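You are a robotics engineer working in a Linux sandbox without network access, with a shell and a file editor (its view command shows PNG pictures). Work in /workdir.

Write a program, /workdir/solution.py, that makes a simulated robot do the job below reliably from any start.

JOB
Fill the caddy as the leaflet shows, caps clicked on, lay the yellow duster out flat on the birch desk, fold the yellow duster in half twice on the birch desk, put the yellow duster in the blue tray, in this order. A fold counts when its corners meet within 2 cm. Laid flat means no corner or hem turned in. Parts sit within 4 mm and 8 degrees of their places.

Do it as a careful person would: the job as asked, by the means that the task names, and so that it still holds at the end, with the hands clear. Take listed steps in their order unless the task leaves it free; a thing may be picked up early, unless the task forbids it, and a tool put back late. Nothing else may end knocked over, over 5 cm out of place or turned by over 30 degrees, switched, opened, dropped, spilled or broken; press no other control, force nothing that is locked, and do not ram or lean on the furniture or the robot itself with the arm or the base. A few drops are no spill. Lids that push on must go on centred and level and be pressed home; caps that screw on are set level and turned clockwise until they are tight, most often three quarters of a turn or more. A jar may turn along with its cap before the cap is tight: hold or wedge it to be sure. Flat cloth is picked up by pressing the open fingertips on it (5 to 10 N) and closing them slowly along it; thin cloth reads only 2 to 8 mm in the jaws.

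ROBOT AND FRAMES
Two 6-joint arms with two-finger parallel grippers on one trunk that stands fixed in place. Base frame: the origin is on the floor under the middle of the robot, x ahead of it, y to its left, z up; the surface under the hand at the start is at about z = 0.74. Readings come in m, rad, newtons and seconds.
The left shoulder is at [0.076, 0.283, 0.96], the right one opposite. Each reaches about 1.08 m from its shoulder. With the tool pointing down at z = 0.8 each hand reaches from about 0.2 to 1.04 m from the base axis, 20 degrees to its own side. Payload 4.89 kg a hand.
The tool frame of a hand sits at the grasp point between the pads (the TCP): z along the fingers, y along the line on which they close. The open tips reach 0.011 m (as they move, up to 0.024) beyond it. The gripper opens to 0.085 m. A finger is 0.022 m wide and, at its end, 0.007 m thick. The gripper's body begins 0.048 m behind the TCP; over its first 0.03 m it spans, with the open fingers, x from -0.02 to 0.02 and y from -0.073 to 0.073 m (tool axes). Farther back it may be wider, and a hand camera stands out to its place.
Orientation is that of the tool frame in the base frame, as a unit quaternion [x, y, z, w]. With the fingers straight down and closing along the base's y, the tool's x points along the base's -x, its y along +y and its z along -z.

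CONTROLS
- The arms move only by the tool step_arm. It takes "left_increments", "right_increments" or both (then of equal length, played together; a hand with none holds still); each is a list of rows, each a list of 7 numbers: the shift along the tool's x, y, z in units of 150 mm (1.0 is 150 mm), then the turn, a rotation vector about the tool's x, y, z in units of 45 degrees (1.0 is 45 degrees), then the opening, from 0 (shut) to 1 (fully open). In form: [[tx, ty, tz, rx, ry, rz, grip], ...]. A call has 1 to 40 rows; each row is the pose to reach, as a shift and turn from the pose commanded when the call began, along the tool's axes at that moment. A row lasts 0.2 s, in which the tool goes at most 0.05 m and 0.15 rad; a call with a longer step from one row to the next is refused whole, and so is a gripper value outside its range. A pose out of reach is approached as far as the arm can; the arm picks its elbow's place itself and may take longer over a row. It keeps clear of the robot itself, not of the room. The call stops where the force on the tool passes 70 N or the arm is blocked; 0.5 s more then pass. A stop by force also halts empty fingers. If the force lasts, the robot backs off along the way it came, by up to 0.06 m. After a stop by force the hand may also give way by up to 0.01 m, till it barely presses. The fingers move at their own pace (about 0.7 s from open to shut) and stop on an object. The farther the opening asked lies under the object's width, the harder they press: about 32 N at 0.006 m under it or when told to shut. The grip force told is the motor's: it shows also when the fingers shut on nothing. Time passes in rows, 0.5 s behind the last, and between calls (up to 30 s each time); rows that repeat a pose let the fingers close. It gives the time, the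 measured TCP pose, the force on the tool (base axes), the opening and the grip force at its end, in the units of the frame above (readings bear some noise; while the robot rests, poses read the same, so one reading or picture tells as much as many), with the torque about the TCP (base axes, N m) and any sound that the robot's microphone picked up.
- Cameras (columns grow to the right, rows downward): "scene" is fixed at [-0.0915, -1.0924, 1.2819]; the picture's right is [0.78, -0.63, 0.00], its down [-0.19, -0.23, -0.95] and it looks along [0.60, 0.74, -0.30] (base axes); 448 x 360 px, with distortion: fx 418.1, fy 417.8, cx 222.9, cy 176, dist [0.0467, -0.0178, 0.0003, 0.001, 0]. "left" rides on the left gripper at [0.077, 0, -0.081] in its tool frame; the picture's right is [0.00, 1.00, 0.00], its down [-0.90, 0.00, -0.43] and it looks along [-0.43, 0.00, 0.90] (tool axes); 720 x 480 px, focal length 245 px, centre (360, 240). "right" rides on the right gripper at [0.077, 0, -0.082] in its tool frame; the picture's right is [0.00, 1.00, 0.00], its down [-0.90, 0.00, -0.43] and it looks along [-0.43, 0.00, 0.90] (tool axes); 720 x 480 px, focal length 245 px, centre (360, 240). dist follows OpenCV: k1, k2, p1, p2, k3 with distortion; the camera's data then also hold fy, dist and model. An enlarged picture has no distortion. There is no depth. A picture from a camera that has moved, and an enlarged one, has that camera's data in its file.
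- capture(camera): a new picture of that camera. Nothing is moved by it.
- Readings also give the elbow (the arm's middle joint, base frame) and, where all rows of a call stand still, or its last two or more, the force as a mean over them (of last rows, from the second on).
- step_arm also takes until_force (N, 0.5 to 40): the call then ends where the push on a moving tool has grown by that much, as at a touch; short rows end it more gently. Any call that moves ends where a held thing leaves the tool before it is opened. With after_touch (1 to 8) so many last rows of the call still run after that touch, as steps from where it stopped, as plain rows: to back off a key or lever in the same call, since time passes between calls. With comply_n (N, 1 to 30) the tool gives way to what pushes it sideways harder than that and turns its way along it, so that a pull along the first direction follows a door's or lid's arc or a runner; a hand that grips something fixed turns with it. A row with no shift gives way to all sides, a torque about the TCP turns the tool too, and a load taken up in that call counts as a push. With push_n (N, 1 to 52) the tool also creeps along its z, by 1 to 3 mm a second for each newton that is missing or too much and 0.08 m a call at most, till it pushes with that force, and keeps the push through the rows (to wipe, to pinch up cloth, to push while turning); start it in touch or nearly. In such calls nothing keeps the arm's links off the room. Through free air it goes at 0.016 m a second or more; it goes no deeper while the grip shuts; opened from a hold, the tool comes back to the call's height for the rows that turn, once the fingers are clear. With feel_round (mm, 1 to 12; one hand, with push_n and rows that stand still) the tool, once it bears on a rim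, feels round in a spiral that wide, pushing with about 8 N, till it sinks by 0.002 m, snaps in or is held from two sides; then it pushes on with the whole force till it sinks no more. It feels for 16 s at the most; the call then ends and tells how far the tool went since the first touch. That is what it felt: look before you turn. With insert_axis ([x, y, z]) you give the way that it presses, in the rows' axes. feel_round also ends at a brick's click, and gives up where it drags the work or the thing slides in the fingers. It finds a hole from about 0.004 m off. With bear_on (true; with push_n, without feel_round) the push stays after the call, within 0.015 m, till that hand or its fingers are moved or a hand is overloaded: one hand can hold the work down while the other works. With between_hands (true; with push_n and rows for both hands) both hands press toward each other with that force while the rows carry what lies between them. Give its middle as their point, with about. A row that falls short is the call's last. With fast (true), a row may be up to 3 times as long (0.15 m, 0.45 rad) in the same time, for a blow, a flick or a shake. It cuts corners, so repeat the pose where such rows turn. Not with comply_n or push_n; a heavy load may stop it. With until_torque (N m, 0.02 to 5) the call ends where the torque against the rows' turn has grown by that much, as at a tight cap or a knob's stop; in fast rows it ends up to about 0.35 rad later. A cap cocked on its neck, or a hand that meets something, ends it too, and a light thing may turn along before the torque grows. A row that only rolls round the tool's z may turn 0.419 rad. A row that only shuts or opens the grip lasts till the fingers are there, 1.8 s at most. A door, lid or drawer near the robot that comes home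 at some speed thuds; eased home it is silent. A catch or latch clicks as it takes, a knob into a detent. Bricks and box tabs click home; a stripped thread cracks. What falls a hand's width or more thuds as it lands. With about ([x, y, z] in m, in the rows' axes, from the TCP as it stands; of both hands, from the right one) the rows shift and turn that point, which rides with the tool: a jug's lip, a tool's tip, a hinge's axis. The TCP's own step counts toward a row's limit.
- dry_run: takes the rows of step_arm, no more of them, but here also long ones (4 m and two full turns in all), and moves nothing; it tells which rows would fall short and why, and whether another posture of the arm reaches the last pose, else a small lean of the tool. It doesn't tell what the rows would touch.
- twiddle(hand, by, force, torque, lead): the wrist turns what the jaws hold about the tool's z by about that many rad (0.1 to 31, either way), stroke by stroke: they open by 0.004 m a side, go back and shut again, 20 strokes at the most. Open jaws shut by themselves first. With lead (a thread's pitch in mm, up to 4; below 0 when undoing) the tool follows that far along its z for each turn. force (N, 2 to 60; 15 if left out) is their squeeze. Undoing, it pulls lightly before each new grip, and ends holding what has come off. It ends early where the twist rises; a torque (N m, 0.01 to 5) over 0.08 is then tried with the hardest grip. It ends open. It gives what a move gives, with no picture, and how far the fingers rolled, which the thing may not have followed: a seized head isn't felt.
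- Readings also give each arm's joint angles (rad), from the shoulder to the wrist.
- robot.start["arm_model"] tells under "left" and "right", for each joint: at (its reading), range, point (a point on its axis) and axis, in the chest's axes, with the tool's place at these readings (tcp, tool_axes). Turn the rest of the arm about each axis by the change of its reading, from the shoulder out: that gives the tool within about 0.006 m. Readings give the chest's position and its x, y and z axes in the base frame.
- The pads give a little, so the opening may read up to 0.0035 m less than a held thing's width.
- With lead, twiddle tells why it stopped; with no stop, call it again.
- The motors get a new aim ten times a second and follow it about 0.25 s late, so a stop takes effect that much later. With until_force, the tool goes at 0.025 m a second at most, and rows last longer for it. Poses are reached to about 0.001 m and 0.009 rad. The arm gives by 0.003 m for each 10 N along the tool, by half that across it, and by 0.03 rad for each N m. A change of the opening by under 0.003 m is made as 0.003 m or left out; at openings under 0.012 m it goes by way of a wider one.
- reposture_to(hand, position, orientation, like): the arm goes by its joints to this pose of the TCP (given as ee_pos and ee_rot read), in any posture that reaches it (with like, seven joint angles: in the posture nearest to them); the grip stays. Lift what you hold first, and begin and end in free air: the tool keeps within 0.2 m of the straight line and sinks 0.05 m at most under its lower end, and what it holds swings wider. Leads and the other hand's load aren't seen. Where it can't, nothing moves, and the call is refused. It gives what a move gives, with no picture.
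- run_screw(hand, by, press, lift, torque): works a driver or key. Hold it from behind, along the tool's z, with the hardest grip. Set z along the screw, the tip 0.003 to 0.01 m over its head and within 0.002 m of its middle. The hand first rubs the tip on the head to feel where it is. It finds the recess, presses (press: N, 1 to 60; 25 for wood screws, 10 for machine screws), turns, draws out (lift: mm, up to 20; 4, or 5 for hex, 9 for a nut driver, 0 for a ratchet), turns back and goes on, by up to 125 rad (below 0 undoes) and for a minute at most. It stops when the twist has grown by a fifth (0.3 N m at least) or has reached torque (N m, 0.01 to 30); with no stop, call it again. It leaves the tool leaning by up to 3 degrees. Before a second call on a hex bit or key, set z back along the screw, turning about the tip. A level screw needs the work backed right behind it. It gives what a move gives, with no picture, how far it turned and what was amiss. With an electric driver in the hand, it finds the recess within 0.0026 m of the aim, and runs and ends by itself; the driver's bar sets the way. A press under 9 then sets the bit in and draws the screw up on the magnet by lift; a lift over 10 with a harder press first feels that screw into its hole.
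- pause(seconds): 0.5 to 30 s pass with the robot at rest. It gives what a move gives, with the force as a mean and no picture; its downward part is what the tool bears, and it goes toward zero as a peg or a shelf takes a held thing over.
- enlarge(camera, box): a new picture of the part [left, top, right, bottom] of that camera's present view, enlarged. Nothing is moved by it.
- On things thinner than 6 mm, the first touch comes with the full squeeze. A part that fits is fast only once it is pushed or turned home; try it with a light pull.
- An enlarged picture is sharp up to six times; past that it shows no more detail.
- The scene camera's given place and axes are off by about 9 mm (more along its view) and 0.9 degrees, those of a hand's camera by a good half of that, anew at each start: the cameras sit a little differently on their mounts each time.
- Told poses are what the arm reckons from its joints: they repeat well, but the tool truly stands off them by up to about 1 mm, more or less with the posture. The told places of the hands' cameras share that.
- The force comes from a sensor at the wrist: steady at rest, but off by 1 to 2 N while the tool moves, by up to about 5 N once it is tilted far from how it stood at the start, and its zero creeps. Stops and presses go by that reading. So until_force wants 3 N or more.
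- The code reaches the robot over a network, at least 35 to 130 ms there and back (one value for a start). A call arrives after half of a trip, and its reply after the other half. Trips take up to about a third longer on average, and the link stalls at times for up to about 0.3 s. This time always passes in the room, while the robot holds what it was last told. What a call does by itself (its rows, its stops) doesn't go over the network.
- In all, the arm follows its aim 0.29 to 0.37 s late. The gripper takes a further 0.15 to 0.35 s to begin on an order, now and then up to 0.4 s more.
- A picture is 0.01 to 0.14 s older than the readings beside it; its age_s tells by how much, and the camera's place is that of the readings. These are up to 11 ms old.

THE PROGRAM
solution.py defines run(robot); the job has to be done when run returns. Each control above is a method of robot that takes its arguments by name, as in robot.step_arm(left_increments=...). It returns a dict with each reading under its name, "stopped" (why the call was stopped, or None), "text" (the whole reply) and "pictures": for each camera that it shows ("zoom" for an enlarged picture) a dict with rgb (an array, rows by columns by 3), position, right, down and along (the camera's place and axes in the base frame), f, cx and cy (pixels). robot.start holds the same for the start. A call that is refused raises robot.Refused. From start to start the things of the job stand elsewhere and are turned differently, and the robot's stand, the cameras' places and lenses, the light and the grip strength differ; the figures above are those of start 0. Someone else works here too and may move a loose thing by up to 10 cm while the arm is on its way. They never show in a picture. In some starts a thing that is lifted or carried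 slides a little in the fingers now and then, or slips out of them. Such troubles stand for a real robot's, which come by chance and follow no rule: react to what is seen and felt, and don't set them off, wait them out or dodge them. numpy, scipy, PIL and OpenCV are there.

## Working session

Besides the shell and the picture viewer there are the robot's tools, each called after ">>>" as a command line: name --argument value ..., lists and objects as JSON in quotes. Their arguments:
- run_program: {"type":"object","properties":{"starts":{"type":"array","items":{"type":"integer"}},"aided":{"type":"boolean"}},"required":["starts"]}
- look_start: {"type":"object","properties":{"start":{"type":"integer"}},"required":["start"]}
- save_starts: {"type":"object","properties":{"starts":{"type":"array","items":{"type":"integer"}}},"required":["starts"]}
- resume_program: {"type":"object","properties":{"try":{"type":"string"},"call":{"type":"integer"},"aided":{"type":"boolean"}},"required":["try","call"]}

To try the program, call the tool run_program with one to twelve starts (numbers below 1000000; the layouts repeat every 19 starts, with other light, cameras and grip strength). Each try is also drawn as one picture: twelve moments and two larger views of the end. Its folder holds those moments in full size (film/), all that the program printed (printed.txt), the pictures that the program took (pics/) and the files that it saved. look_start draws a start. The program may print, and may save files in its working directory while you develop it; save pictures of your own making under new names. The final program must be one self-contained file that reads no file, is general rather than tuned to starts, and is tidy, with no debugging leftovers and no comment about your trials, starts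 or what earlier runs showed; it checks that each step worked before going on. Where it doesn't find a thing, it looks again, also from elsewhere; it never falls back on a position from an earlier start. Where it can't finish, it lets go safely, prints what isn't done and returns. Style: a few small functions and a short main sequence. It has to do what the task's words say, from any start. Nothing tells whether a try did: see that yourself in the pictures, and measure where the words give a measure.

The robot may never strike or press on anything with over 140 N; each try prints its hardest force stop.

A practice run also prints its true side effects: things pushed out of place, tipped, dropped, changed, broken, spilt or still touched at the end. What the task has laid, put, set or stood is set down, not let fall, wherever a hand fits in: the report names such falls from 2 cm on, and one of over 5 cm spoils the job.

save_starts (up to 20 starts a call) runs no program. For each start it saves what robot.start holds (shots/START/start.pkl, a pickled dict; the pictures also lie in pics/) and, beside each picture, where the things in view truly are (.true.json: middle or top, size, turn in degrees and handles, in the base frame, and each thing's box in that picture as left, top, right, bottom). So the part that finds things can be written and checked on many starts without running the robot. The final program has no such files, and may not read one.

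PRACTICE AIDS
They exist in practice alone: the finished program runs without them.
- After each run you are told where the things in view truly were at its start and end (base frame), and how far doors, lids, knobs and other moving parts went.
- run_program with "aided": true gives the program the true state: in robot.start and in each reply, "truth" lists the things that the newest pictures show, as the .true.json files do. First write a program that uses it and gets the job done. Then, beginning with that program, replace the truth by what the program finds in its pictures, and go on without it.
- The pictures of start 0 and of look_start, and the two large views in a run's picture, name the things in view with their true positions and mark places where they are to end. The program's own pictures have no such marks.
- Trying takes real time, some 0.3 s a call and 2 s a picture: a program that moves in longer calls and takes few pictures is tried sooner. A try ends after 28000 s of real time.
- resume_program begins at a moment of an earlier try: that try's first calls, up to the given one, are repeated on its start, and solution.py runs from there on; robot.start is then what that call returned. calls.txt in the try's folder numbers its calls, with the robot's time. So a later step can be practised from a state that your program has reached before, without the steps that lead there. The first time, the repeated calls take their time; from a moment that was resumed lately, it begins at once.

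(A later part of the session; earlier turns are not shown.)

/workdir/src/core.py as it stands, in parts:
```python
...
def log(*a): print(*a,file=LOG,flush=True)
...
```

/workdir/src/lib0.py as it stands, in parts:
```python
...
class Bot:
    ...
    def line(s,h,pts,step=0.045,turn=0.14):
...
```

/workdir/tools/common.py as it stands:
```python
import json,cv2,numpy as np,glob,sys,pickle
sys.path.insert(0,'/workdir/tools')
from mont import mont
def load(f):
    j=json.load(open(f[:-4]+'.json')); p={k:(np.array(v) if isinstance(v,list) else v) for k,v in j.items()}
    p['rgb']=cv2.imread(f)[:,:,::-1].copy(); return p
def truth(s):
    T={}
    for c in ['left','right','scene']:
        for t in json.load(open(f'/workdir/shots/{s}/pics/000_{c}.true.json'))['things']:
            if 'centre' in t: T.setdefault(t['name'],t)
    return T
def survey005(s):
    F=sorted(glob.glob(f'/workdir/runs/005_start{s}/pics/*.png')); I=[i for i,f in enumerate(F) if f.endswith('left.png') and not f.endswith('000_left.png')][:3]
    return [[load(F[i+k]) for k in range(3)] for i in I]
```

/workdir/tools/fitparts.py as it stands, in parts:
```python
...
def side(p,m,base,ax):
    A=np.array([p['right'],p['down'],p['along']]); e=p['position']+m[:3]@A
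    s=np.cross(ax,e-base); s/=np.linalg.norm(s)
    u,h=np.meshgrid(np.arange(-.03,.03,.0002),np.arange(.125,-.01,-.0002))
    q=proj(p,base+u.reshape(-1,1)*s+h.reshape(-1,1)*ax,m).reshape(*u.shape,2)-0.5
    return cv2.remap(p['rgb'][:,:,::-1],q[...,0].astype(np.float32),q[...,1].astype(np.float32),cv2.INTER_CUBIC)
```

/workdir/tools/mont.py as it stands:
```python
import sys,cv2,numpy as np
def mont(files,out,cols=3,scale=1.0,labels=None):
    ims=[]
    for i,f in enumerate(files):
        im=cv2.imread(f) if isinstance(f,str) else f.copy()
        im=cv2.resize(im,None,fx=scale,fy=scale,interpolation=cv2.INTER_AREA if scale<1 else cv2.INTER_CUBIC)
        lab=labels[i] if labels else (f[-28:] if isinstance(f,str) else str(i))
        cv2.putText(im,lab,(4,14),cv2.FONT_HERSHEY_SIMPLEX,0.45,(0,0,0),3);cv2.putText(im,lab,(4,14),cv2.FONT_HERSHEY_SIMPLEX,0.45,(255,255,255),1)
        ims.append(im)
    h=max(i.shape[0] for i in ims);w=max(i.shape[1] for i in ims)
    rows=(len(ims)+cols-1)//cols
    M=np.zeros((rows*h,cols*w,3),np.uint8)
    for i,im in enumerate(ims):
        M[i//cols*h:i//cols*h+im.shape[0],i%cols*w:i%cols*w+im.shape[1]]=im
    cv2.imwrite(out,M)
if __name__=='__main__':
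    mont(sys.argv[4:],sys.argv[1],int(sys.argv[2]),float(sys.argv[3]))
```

View /workdir/view/m.png

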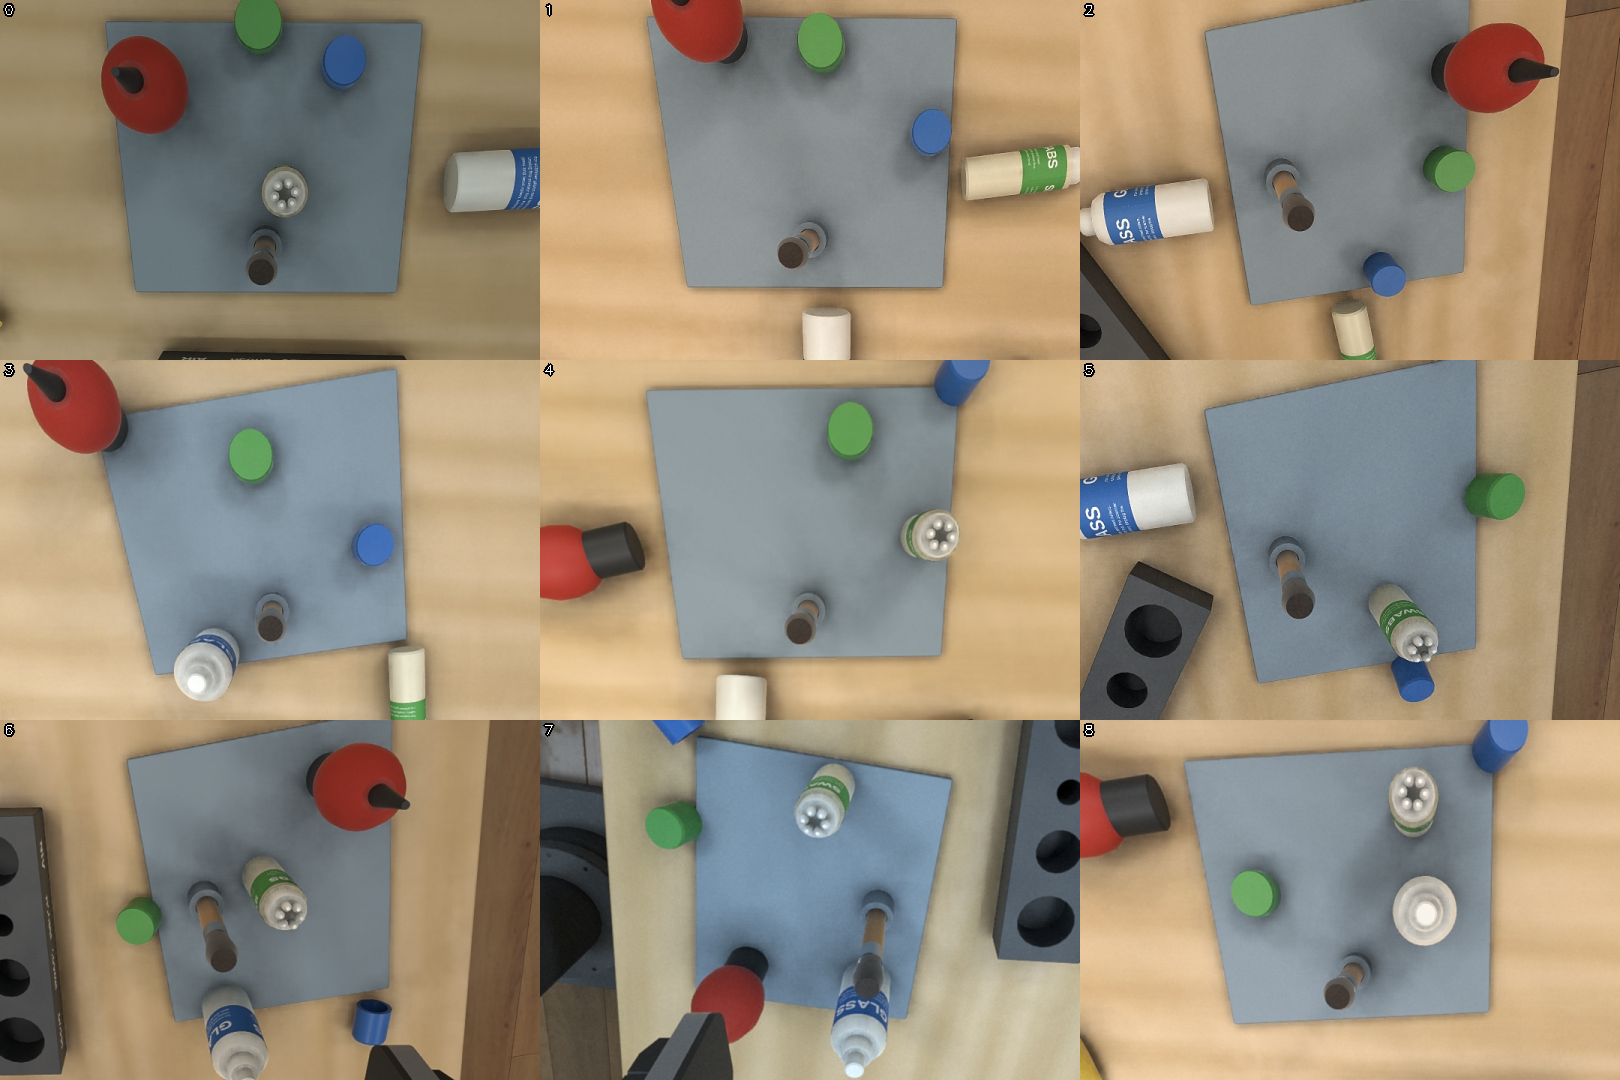

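```bash
cd /workdir; cat > src/a_head.py <<'E'
"""Fill the cleaning caddy, then lay the duster flat, fold it twice and put it in the tray."""
from dataclasses import dataclass

import cv2
import numpy as np
from scipy import ndimage
from scipy.optimize import least_squares
from scipy.spatial.transform import Rotation

DESK = 0.74
UP = np.array([0.0, 0.0, 1.0])
RANDOM = np.random.default_rng(0)


class Trouble(Exception):
    """A step that could not be done."""


def norm(v):
    return np.linalg.norm(v, axis=-1)


def unit(v):
    return v / (norm(v)[..., None] + 1e-12)


def heading(v):
    return np.arctan2(v[1], v[0])


def towards(angle):
    return np.array([np.cos(angle), np.sin(angle), 0.0])


def wrap(angle):
    return (angle + np.pi) % (2 * np.pi) - np.pi


E
cat > src/b_view.py <<'E'
# ---------------------------------------------------------------- pictures

class View:
    """A picture of the left hand's camera. Its mount error and the desk's colour are shared."""
    mount = np.zeros(6)
    birch = np.ones(3)

    def __init__(self, picture):
        self.rgb = cv2.GaussianBlur(picture["rgb"].astype(np.float32), (0, 0), 0.9)
        self.told_eye = np.array(picture["position"])
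        self.told_axes = np.array([picture[k] for k in ("right", "down", "along")])
        self.f, self.centre = picture["f"], np.array([picture["cx"], picture["cy"]])
        self.masks = {}

    @property
    def eye(self):
        return self.told_eye + View.mount[:3] @ self.told_axes

    @property
    def axes(self):
        return Rotation.from_rotvec(View.mount[3:]).as_matrix().T @ self.told_axes

    def project(self, points):
        seen = (points - self.eye) @ self.axes.T
        return self.centre + self.f * seen[..., :2] / np.maximum(seen[..., 2:], 1e-3)

    def on_plane(self, pixels, z):
        rays = np.c_[(pixels - self.centre) / self.f, np.ones(len(pixels))] @ self.axes
        return self.eye + rays * ((z - self.eye[2]) / np.minimum(rays[:, 2], -1e-3))[:, None]

    def mask(self, colour):
        if not self.masks:
            red, green, blue = np.log((self.rgb + 4) / (View.birch + 4)).transpose(2, 0, 1)
            self.masks = {k: m.astype(np.float32) for k, m in colours(red - green, blue - green, green).items()}
        return self.masks[colour]

    def shows(self, colour, points):
        """1 where the points have this colour, 0 where they have another or are out of view."""
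        mask, pixels = self.mask(colour), self.project(points)
        inside = ((pixels >= 0) & (pixels < mask.shape[::-1])).all(-1)
        column, row = np.moveaxis(np.where(inside[..., None], pixels, 0).astype(int), -1, 0)
        return mask[row, column] * inside

    def edges(self, pixels, normals, reach):
        """The strongest edge near each pixel along its normal, and how clear it is (0 to 1)."""
        steps = np.linspace(-reach, reach, 41)
        places = (pixels[:, None] + normals[:, None] * steps[:, None] - 0.5).astype(np.float32)
        strip = cv2.remap(self.rgb, places[..., 0], places[..., 1], cv2.INTER_LINEAR, borderValue=(np.nan,) * 3)
        slope = np.nan_to_num(norm(ndimage.gaussian_filter1d(strip, max(1, 20 / reach), axis=1, order=1))) * 20 / reach
        peak = (slope[:, 1:-1] >= slope[:, :-2]) & (slope[:, 1:-1] >= slope[:, 2:])
        best = (np.sqrt(slope) * np.exp(-(steps / reach) ** 2))[:, 1:-1].__mul__(peak).argmax(1) + 1
        before, at, after = (slope[np.arange(len(best)), best + k] for k in (-1, 0, 1))
        between = np.clip(0.5 * (before - after) / np.minimum(before - 2 * at + after, -1e-6), -1, 1)
        return pixels + normals * (steps[best] + between * reach / 20)[:, None], np.clip(at / 4 - 0.25, 0, 1) * peak.any(1)


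def colours(warm, cool, light):
    """Colour masks from log ratios to the desk: red to green, blue to green, and green itself."""
    return {
        "birch": (abs(warm) < 0.12) & (abs(cool) < 0.13) & (light > -0.6),
        "yellow": (-cool - 1.5 * warm > 0.24) & (abs(warm) < 0.25) & (cool < -0.2) & (light > -2.3),
        "red": warm > 0.5,
        "green": (warm < -0.4) & (cool < 0.15),
        "blue": (warm < -0.5) & (cool > 0.62),
        "white": (warm > -0.24) & (warm < 0.02) & (cool > 0.08) & (light > -0.55),
        "brown": (warm > 0.05) & (warm < 0.45) & (light < -0.3),
        "dark": (light < -0.62) & (warm > -0.42) & (warm < 0.2) & (cool > 0.05) & (cool < 0.65),
    }


E
cat > src/c_models.py <<'E'
# ---------------------------------------------------------------- the things, and finding them

class Solid:
    """A round part. Its profile lists (height, radius, colour above) in mm from the foot up."""

    def __init__(self, name, key, profile):
        self.name, self.key = name, key
        self.heights, self.radii = np.array([ring[:2] for ring in profile]).T / 1000
        self.paints = [ring[2] for ring in profile]
        self.length = self.heights[-1]

    def radius(self, height):
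        return np.interp(height, self.heights, self.radii, left=-1, right=-1)


@dataclass
class Part:
    solid: Solid
    foot: np.ndarray
    axis: np.ndarray

    @property
    def tilt(self):
        return np.arccos(np.clip(self.axis[2], -1, 1))

    def at(self, height):
        return self.foot + np.multiply.outer(height, self.axis)

    def nudged(self, change):
        """Shifted by change[:3] and turned about its middle by the rotation vector change[3:]."""
        axis = Rotation.from_rotvec(change[3:]).apply(self.axis)
        return Part(self.solid, self.at(self.solid.length / 2) + change[:3] - axis * self.solid.length / 2, axis)

    def holds(self, points):
        height = (points - self.foot) @ self.axis
        return norm(points - self.at(height)) < self.solid.radius(height) - 0.0003

    def outline(self, eye):
        """Points on its rims and flanks with their directions, in 3D."""
        solid, rise = self.solid, (eye - self.foot) @ self.axis
        front = unit(eye - self.at(rise))
        side, away = np.cross(self.axis, front), norm(eye - self.at(rise))
        spokes = lambda turn: np.outer(np.cos(turn), front) + np.outer(np.sin(turn), side)
        points, directions = [], []
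        for k, (height, radius) in enumerate(zip(solid.heights, solid.radii)):
            rings = np.linspace(0, 2 * np.pi, int(radius * 2000) + 4, endpoint=False)
            crease = k in (0, len(solid.radii) - 1) or solid.paints[k] != solid.paints[k - 1]
            if crease:
                points.append(self.at(height) + radius * spokes(rings))
                directions.append(spokes(rings + np.pi / 2))
            span = solid.heights[k] - solid.heights[k - 1]
            if span > 0.002:
                slope = (radius - solid.radii[k - 1]) / span
                levels = np.arange(height - span + 0.001, height - 0.0005, 0.002)
                cosine = (solid.radius(levels) + slope * (rise - levels)) / max(away, 1e-6)
                levels, turn = levels[abs(cosine) < 1], np.arccos(cosine[abs(cosine) < 1])
                for out in (spokes(turn), spokes(-turn)):
                    points.append(self.at(levels) + solid.radius(levels)[:, None] * out)
                    directions.append(self.axis + slope * out)
        return np.vstack(points), np.vstack(directions)


MISTER = Solid("mister bottle", "blue", [
    (0, 18, "white"), (36, 18.2, "blue"), (66, 18.2, "white"), (72, 18, "white"), (80, 11, "white"), (80.1, 10.5, "white"),
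    (94, 10.5, "white"), (94.1, 6, "white"), (106, 6, None)])
TUBE = Solid("swab tube", "green", [
    (0, 13, "white"), (31, 13.2, "green"), (57, 13.2, "white"), (61, 13, "white"), (61.1, 12, "white"), (68, 12, "white"),
    (68.1, 8.5, None), (81, 7.5, None)])
BRUSH = Solid("brush", "brown", [
    (0, 6.8, None), (24, 6.8, "brown"), (68, 6.8, None), (81, 6.8, "dark"), (103, 9, "dark"), (112, 7, None)])
BLOWER = Solid("air blower", "red", [
    (0, 15, "dark"), (28, 15, "red"), (38, 21, "red"), (55, 23.5, "red"), (72, 19.5, "red"), (86, 8, "dark"), (86.1, 6, "dark"),
    (118, 2, None)])
BLUE_CAP = Solid("mister cap", "blue", [(0, 13, "blue"), (28, 13, None)])
GREEN_CAP = Solid("tube cap", "green", [(0, 14.5, "green"), (22, 14.5, None)])
SOLIDS = MISTER, TUBE, BRUSH, BLOWER, BLUE_CAP, GREEN_CAP

CADDY_HALF, CADDY_TOP = np.array([0.098, 0.0298]), DESK + 0.034
HOLES = {MISTER: (-0.066, 0.020), TUBE: (-0.014, 0.015), BRUSH: (0.026, 0.00825), BLOWER: (0.070, 0.017)}


@dataclass
class Caddy:
    middle: np.ndarray
    yaw: float

    def at(self, along, across=0.0):
        return self.middle + np.multiply.outer(along, towards(self.yaw)) + np.multiply.outer(across, towards(self.yaw + np.pi / 2))

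    def nudged(self, change):
        return Caddy(self.middle + change[:3], self.yaw + change[5])

    def holds(self, points):
        offset = (points - self.middle) @ np.array([towards(self.yaw), towards(self.yaw + np.pi / 2)]).T
        return (abs(offset) < CADDY_HALF).all(-1) & (points[..., 2] < CADDY_TOP - 0.0005)

    def outline(self, eye):
        long, short, turn = np.linspace(-0.95, 0.95, 30), np.linspace(-0.85, 0.85, 12), np.linspace(0, 6.02, 24)
        lines = [lambda t, s=s: self.at((long + t) * CADDY_HALF[0], s * CADDY_HALF[1]) for s in (-1, 1)]
        lines += [lambda t, s=s: self.at(s * CADDY_HALF[0], (short + t) * CADDY_HALF[1]) for s in (-1, 1)]
        lines += [lambda t, x=x, r=r: self.at(x + r * np.cos(turn + t), r * np.sin(turn + t)) for x, r in HOLES.values()]
        points, further = (np.vstack([line(t) for line in lines]) for t in (0, 0.01))
        return points, unit(further - points)


def sighted(thing, view, others, reach):
    """The thing's unhidden outline points, each with the edge found for it in the view."""
    points, directions = thing.outline(view.eye)
    rays = points[:, None] + unit(view.eye - points)[:, None] * np.geomspace(0.001, 0.12, 32)[:, None]
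    pixels = view.project(points)
    clear = ~np.any([o.holds(rays).any(1) for o in (thing, *others)], axis=0)
    clear &= ((pixels > 0) & (pixels < view.rgb.shape[1::-1])).all(1)
    if not clear.any():
        return None
    points, pixels = points[clear], pixels[clear]
    normals = unit(view.project(points + directions[clear] * 1e-4) - pixels) @ [[0, 1], [-1, 0]]
    scale = view.f / ((points.mean(0) - view.eye) @ view.axes[2])
    found, clarity = view.edges(pixels, normals, max(reach * scale, 2.5))
    return view, points, found, normals * (clarity / scale)[:, None], clarity


def refine(thing, views, others=(), slack=(0.01,) * 3 + (0.2,) * 3, reaches=(4, 4, 3, 2, 1.5, 1), mount=False):
    """Fit the thing's outline to the edges in the views. Gives it with the share of the outline that was met."""
    slack, so_far = np.r_[slack, np.array([5, 5, 8, 8, 8, 8]) * (1e-3 if mount else 1e-9)], np.zeros(12)
    so_far[6:] = View.mount * mount
    for reach in np.array(reaches) / 1000:
        sights = [s for view in views if (s := sighted(thing, view, others, reach))]
        if not sights:
            return thing, 0.0
        pivot = thing.middle if isinstance(thing, Caddy) else thing.at(thing.solid.length / 2)
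        mount_before, free = View.mount, slack > 1e-7

        def misfit(step):
            change = np.zeros(12)
            change[free] = step
            View.mount, turn = mount_before + change[6:], Rotation.from_rotvec(change[3:6])
            gaps = [((view.project(pivot + change[:3] + turn.apply(points - pivot)) - found) * normals).sum(1)
                    for view, points, found, normals, _ in sights]
            return np.concatenate([gap / (reach / 4) for gap in gaps] + [(so_far + change)[free] / slack[free]])

        change = np.zeros(12)
        change[free] = least_squares(misfit, change[free], loss="cauchy", x_scale=slack[free], max_nfev=8).x
        gaps = misfit(change[free])[:-free.sum()] * reach / 4
        thing, so_far = thing.nudged(change[:6]), so_far + change
    return thing, np.mean((abs(gaps) < 0.0005) & (np.concatenate([s[4] for s in sights]) > 0.1))


def climb(score, guesses, spread):
    """The best of the guesses after some rounds of keeping the good ones and scattering about them."""
    for shrink in (1, 1, 0.7, 0.5, 0.35, 0.2):
        best = guesses[np.argsort(-score(guesses))[:25]]
        guesses = np.vstack([best, np.repeat(best, 24, 0) + RANDOM.normal(size=(600, len(spread))) * spread * shrink])
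    scores = score(guesses)
    return guesses[scores.argmax()], scores.max()


def coloured_spots(views, colour, low, high):
    """Places within the left hand's reach that pixels of this colour may lie at."""
    spots = []
    for view in views:
        pixels = np.argwhere(view.mask(colour)[::2, ::2])[:, ::-1] * 2.0
        spots.append(view.on_plane(pixels, RANDOM.uniform(low, high, len(pixels))))
    spots = np.vstack(spots)
    spots = spots[(spots[:, 0] > 0.35) & (spots[:, 0] < 0.93) & (spots[:, 1] > 0.05) & (spots[:, 1] < 0.8)]
    return RANDOM.choice(spots, 4000) if len(spots) else None


def find_part(solid, views, others):
    """Search the views for a part resting on the desk or the board, in any attitude."""
    levels = np.linspace(0.002, solid.length - 0.002, 16)
    radii, paints = solid.radius(levels), np.array(solid.paints)[np.searchsorted(solid.heights, levels) - 1]
    key_level = levels[paints == solid.key].mean()

    def placed(guesses):
        axes = Rotation.from_rotvec(np.c_[guesses[:, 2:], np.zeros(len(guesses))]).apply(UP)
        depth = (solid.radii * norm(axes[:, :2])[:, None] - (solid.heights - key_level) * axes[:, 2:]).max(1)
        return np.c_[guesses[:, :2], DESK + 0.003 + depth] - axes * key_level, axes

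    def score(guesses):
        (feet, axes), total = placed(guesses), 0
        spine = feet[:, None] + axes[:, None] * levels[:, None]
        for view in views:
            side = unit(np.cross(axes, view.eye - feet))[:, None]
            front = np.cross(side, axes[:, None])
            for paint in {*paints} - {None}:
                here, radius = spine[:, paints == paint], radii[paints == paint, None]
                on = sum(view.shows(paint, here + radius * (0.6 * front + k * side)) for k in (-0.8, 0.8))
                beside = sum(view.shows(paint, here + (radius + 0.004) * k * side) for k in (-1, 1))
                total = total + (on - 0.7 * beside).mean(1) * (2 if paint == solid.key else 1)
        return total / (2 * len(views) * (len({*paints} - {None}) + 1))

    spots = coloured_spots(views, solid.key, DESK + 0.01, DESK + 0.01 + key_level)
    if spots is None:
        return None, 0.0
    leans = RANDOM.uniform(-1.7, 1.7, (len(spots), 2)) * (RANDOM.random((len(spots), 1)) < 0.6)
    guess, rating = climb(score, np.c_[spots[:, :2], leans], np.array([0.004, 0.004, 0.12, 0.12]))
    (foot,), (axis,) = placed(guess[None])
    return Part(solid, foot, axis), rating


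E
cat > tools/vis.py <<'E'
import sys; sys.path.insert(0,'/workdir/tools')
from common import *
exec(''.join(open(f'/workdir/src/{n}.py').read() for n in ('a_head','b_view','c_models')))
NAMES={MISTER:'mister bottle',TUBE:'swab tube',BRUSH:'dusting brush',BLOWER:'air blower',BLUE_CAP:'mister cap',GREEN_CAP:'tube cap'}
def draw(view,things,col=(0,255,255)):
    im=np.clip(view.rgb[:,:,::-1],0,255).astype(np.uint8).copy()
    for t in things:
        s=sighted(t,view,[o for o in things if o is not t],0.001)
        if s:
            for u in view.project(s[1]): cv2.circle(im,tuple(u.astype(int)),0,col,-1)
    return im
PAL=dict(birch=(120,170,200),yellow=(0,255,255),red=(0,0,255),green=(0,200,0),blue=(255,0,0),white=(255,255,255),brown=(0,80,160),dark=(60,0,60))
def classes(view):
    im=np.full(view.rgb.shape,128,np.uint8)
    for k,c in PAL.items(): im[view.mask(k)>0]=c
    return im
def birch_of(v):
    g=np.stack(np.meshgrid(np.linspace(.48,.85,30),np.linspace(0,.6,30),[DESK]),-1).reshape(-1,3); u=v.project(g).astype(int)
    u=u[(u>=0).all(1)&(u[:,0]<720)&(u[:,1]<290)]
    return np.median(v.rgb[u[:,1],u[:,0]],0)
E
python3 - <<'E'
exec(open('/workdir/tools/vis.py').read())
M=pickle.load(open('/workdir/tools/mounts.pkl','rb')); ims=[]
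for s in M:
    S=survey005(s); View.mount=M[s][:6]; View.birch=birch_of(View(S[0][0]))
    print(s,[birch_of(View(v[0])).round() for v in S])
    v=View(S[1][0]); ims.append(classes(v)[40:320,170:570])
mont(ims,'/workdir/view/m.png',4,1)
E
```

```text
0 [array([180., 160., 122.], dtype=float32), array([170., 152., 122.], dtype=float32), array([150., 141., 125.], dtype=float32)]
1 [array([180., 154., 117.], dtype=float32), array([153., 132., 108.], dtype=float32), array([131., 122., 103.], dtype=float32)]
2 [array([144., 127.,  96.], dtype=float32), array([134., 119.,  94.], dtype=float32), array([139., 122.,  95.], dtype=float32)]
3 [array([209., 176., 140.], dtype=float32), array([184., 155., 129.], dtype=float32), array([177., 151., 131.], dtype=float32)]
5 [array([180., 153., 112.], dtype=float32), array([172., 146., 114.], dtype=float32), array([167., 147., 120.], dtype=float32)]
6 [array([185., 151., 113.], dtype=float32), array([171., 140., 108.], dtype=float32), array([160., 131., 104.], dtype=float32)]
8 [array([172., 145., 108.], dtype=float32), array([175., 149., 116.], dtype=float32), array([172., 147., 116.], dtype=float32)]
9 [array([199., 169., 130.], dtype=float32), array([195., 166., 136.], dtype=float32), array([162., 145., 126.], dtype=float32)]
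15 [array([189., 163., 128.], dtype=float32), array([188., 163., 135.], dtype=float32), array([167., 147., 123.], dtype=float32)]
16 [array([199., 163., 123.], dtype=float32), array([208., 171., 133.], dtype=float32), array([192., 158., 125.], dtype=float32)]
17 [array([180., 171., 145.], dtype=float32), array([168., 161., 141.], dtype=float32), array([163., 157., 148.], dtype=float32)]
18 [array([164., 144., 113.], dtype=float32), array([162., 143., 118.], dtype=float32), array([158., 137., 112.], dtype=float32)]
```

View /workdir/view/m.png

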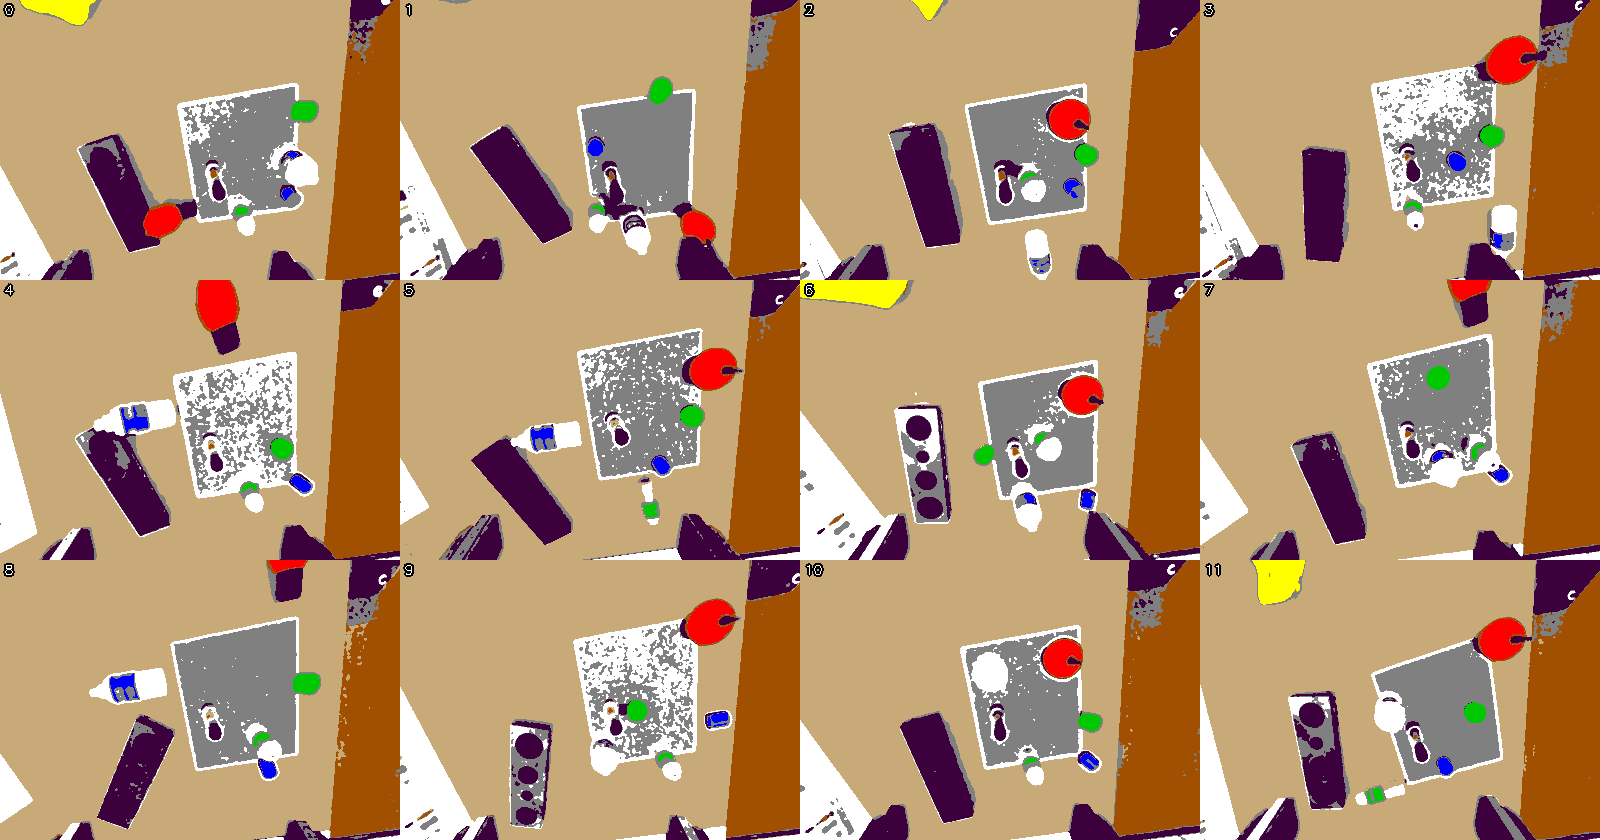

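```bash
cd /workdir; python3 - <<'E'
exec(open('/workdir/tools/vis.py').read())
M=pickle.load(open('/workdir/tools/mounts.pkl','rb')); ims=[]; ST={}
def add(k,v,P):
    u=v.project(P).astype(int); u=u[(u>=0).all(1)&(u[:,0]<720)&(u[:,1]<480)]
    L=np.log((v.rgb[u[:,1],u[:,0]]+4)/(View.birch+4)); ST.setdefault(k,[]).append(np.c_[L[:,0]-L[:,1],L[:,2]-L[:,1],L[:,1]])
for s in M:
    S=survey005(s); View.mount=M[s][:6]; View.birch=birch_of(View(S[0][0])); T=truth(s)
    V=[View(v[2]) for v in S]; P=[]
    for so,n in NAMES.items():
        t=T[n]
        if t['tilt']==0: P.append(Part(so,np.array(t['centre'])-UP*so.length/2,UP))
    Q=[];out=[]
    for p in P:
        q,met=refine(p,V,[o for o in P if o is not p],slack=(.005,.005,.001,1e-9,1e-9,1e-9)); Q.append(q); out.append(f'{p.solid.name[:8]} {np.round((q.foot-p.foot)*1e3,1)} {met:.2f}')
    print(s,*out)
    if s in (0,1,8,17): ims+=[draw(v,Q) for v in V[1:]]
    for v in V:
        for q in Q:
            so=q.solid; h=RANDOM.uniform(0.002,so.length-0.002,300); a=RANDOM.uniform(0,6.28,300); N=np.c_[np.cos(a),np.sin(a),0*a]
            X=q.at(h)+so.radius(h)[:,None]*N; rays=X[:,None]+unit(v.eye-X)[:,None]*np.geomspace(0.001,0.12,32)[:,None]
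            ok=~np.any([o.holds(rays).any(1) for o in Q],0)&((unit(v.eye-X)*N).sum(1)>0.15)
            pa=np.array(so.paints)[np.searchsorted(so.heights,h)-1]; pa2=np.array(so.paints)[np.searchsorted(so.heights,h-0.002)-1];pa3=np.array(so.paints)[np.searchsorted(so.heights,h+0.002)-1]
            for k in set(pa): add((so.name,str(k)),v,X[ok&(pa==k)&(pa2==k)&(pa3==k)])
        b=np.array(T['bottle board']['centre']); add(('board',''),v,np.c_[b[:2]+RANDOM.uniform(-.075,.075,(200,2)),np.full(200,.746)])
    c=Caddy(np.r_[M[s][6:8],CADDY_TOP],M[s][8])
    for v in S: add(('caddy',''),View(v[1]),c.at(RANDOM.uniform(-.09,.09,200),RANDOM.uniform(-.027,.027,200)))
for k in sorted(ST): print(k,*np.percentile(np.vstack(ST[k]),[5,20,50,80,95],axis=0).T.round(2))
mont(ims,'/workdir/view/m.png',2,1)
E
```

```text
0 mister b [-1.9 -1.   0. ] 0.83 swab tub [-2.3 -0.7  3.1] 0.78 brush [-2.2 -0.7  0.7] 0.87 mister c [-3.  -0.8  0.7] 0.86
1 mister b [ 0.1  0.7 -1.9] 0.78 swab tub [1.1 0.5 0.8] 0.75 brush [1.4 0.5 0.3] 0.85 air blow [ 0.8 -0.7  1.1] 0.91 mister c [ 0.8 -0.2 -0.6] 0.78
2 swab tub [-0.8  0.1  3. ] 0.78 brush [-0.6  0.6  0.6] 0.89 air blow [-0.2  0.3  0.5] 0.93 mister c [-1.1  0.2 -0.6] 0.82 tube cap [-1.3 -0.3 -0.7] 0.68
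3 swab tub [-0.8  2.  -1.7] 0.69 brush [-1.5  2.1  0.2] 0.89 air blow [-0.9  2.2  1.9] 0.79 mister c [-1.3  1.4 -0.7] 0.84 tube cap [-1.7  1.6  0.4] 0.75
5 swab tub [-1.7 -0.2 -1.6] 0.74 brush [-1.7  0.2  0.2] 0.89 tube cap [-2.3 -0.4 -0.4] 0.76
6 brush [-1.  -0.6 -0.1] 0.90 air blow [-0.8 -0.5  0.2] 0.86 mister c [-1.3 -0.6 -1.5] 0.81 tube cap [-1.  -0.6 -0. ] 0.68
8 mister b [-0.8  0.1 -0.9] 0.72 swab tub [-1.7  0.2  0.7] 0.75 brush [-1.  -0.   1.7] 0.87 air blow [-1.  -0.1  0.6] 0.94
9 mister b [-0.9 -0.7 -1.3] 0.78 swab tub [ 0.  -0.1  2. ] 0.76 brush [-1.5 -0.9  0.1] 0.87 tube cap [-0.5 -0.3 -0.9] 0.78
15 swab tub [-0.6 -1.1  2.2] 0.77 brush [-0.8 -0.8  0.1] 0.92
16 mister b [ 0.1  0.4 -1.7] 0.74 swab tub [0.3 0.5 1.6] 0.72 brush [-0.4  0.4 -0.6] 0.80 air blow [-0.3  1.4  1.4] 0.84 tube cap [-0.1  0.6  0.1] 0.60
17 mister b [ 0.5  0.5 -0.9] 0.74 swab tub [0.1 0.5 1.8] 0.74 brush [0.3 0.6 0.8] 0.84 air blow [0.8 0.4 0.6] 0.86
18 mister b [-0.8 -0.9 -1.1] 0.73 brush [ 0.1 -0.8  0.7] 0.86 air blow [-0.4 -0.3  1.5] 0.85 mister c [-0.4 -0.7 -1.6] 0.87 tube cap [-0.4 -0.9 -1.4] 0.78
('air blower', 'dark') [-0.22 -0.16 -0.07 -0.    0.18] [0.05 0.13 0.19 0.24 0.29] [-1.74 -1.55 -1.37 -1.18 -0.84]
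('air blower', 'red') [-0.05  0.4   0.84  0.9   0.93] [-0.    0.04  0.08  0.15  0.23] [-1.46 -1.3  -1.16 -0.98 -0.66]
('board', '') [-0.26 -0.25 -0.25 -0.24 -0.11] [0.15 0.29 0.31 0.32 0.33] [-0.73 -0.36 -0.2  -0.1   0.01]
('brush', 'None') [-0.26 -0.25 -0.24 -0.17 -0.08] [0.17 0.24 0.3  0.32 0.33] [-0.92 -0.64 -0.49 -0.38 -0.29]
('brush', 'brown') [-0.04 -0.    0.05  0.09  0.12] [-0.12 -0.07  0.    0.07  0.12] [-0.87 -0.74 -0.61 -0.47 -0.38]
('brush', 'dark') [-0.19 -0.14 -0.1  -0.08 -0.07] [0.16 0.17 0.19 0.23 0.27] [-1.02 -0.9  -0.74 -0.58 -0.41]
('caddy', '') [-0.22 -0.18 -0.17 -0.16 -0.15] [0.23 0.25 0.26 0.28 0.29] [-2.25 -1.72 -0.65 -0.57 -0.45]
('mister bottle', 'blue') [-0.66 -0.56 -0.43 -0.27 -0.18] [0.31 0.43 0.57 0.66 0.71] [-0.96 -0.85 -0.66 -0.43 -0.16]
('mister bottle', 'white') [-0.23 -0.19 -0.14 -0.12 -0.11] [0.16 0.18 0.2  0.26 0.3 ] [-0.66 -0.32 -0.09  0.06  0.16]
('mister cap', 'blue') [-0.66 -0.58 -0.49 -0.39 -0.3 ] [0.46 0.54 0.61 0.67 0.71] [-1.2  -1.06 -0.89 -0.75 -0.6 ]
('swab tube', 'None') [-0.15 -0.14 -0.13 -0.13 -0.12] [0.16 0.18 0.19 0.21 0.22] [-0.17 -0.09  0.    0.06  0.14]
('swab tube', 'green') [-0.65 -0.57 -0.47 -0.28 -0.13] [-0.38 -0.32 -0.2  -0.04  0.08] [-0.7  -0.57 -0.43 -0.29 -0.16]
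('swab tube', 'white') [-0.52 -0.16 -0.13 -0.1  -0.06] [-0.31  0.03  0.1   0.14  0.17] [-0.64 -0.52 -0.34 -0.19 -0.1 ]
('tube cap', 'green') [-0.66 -0.62 -0.57 -0.49 -0.39] [-0.28 -0.23 -0.16 -0.04  0.06] [-0.98 -0.85 -0.7  -0.55 -0.45]
```

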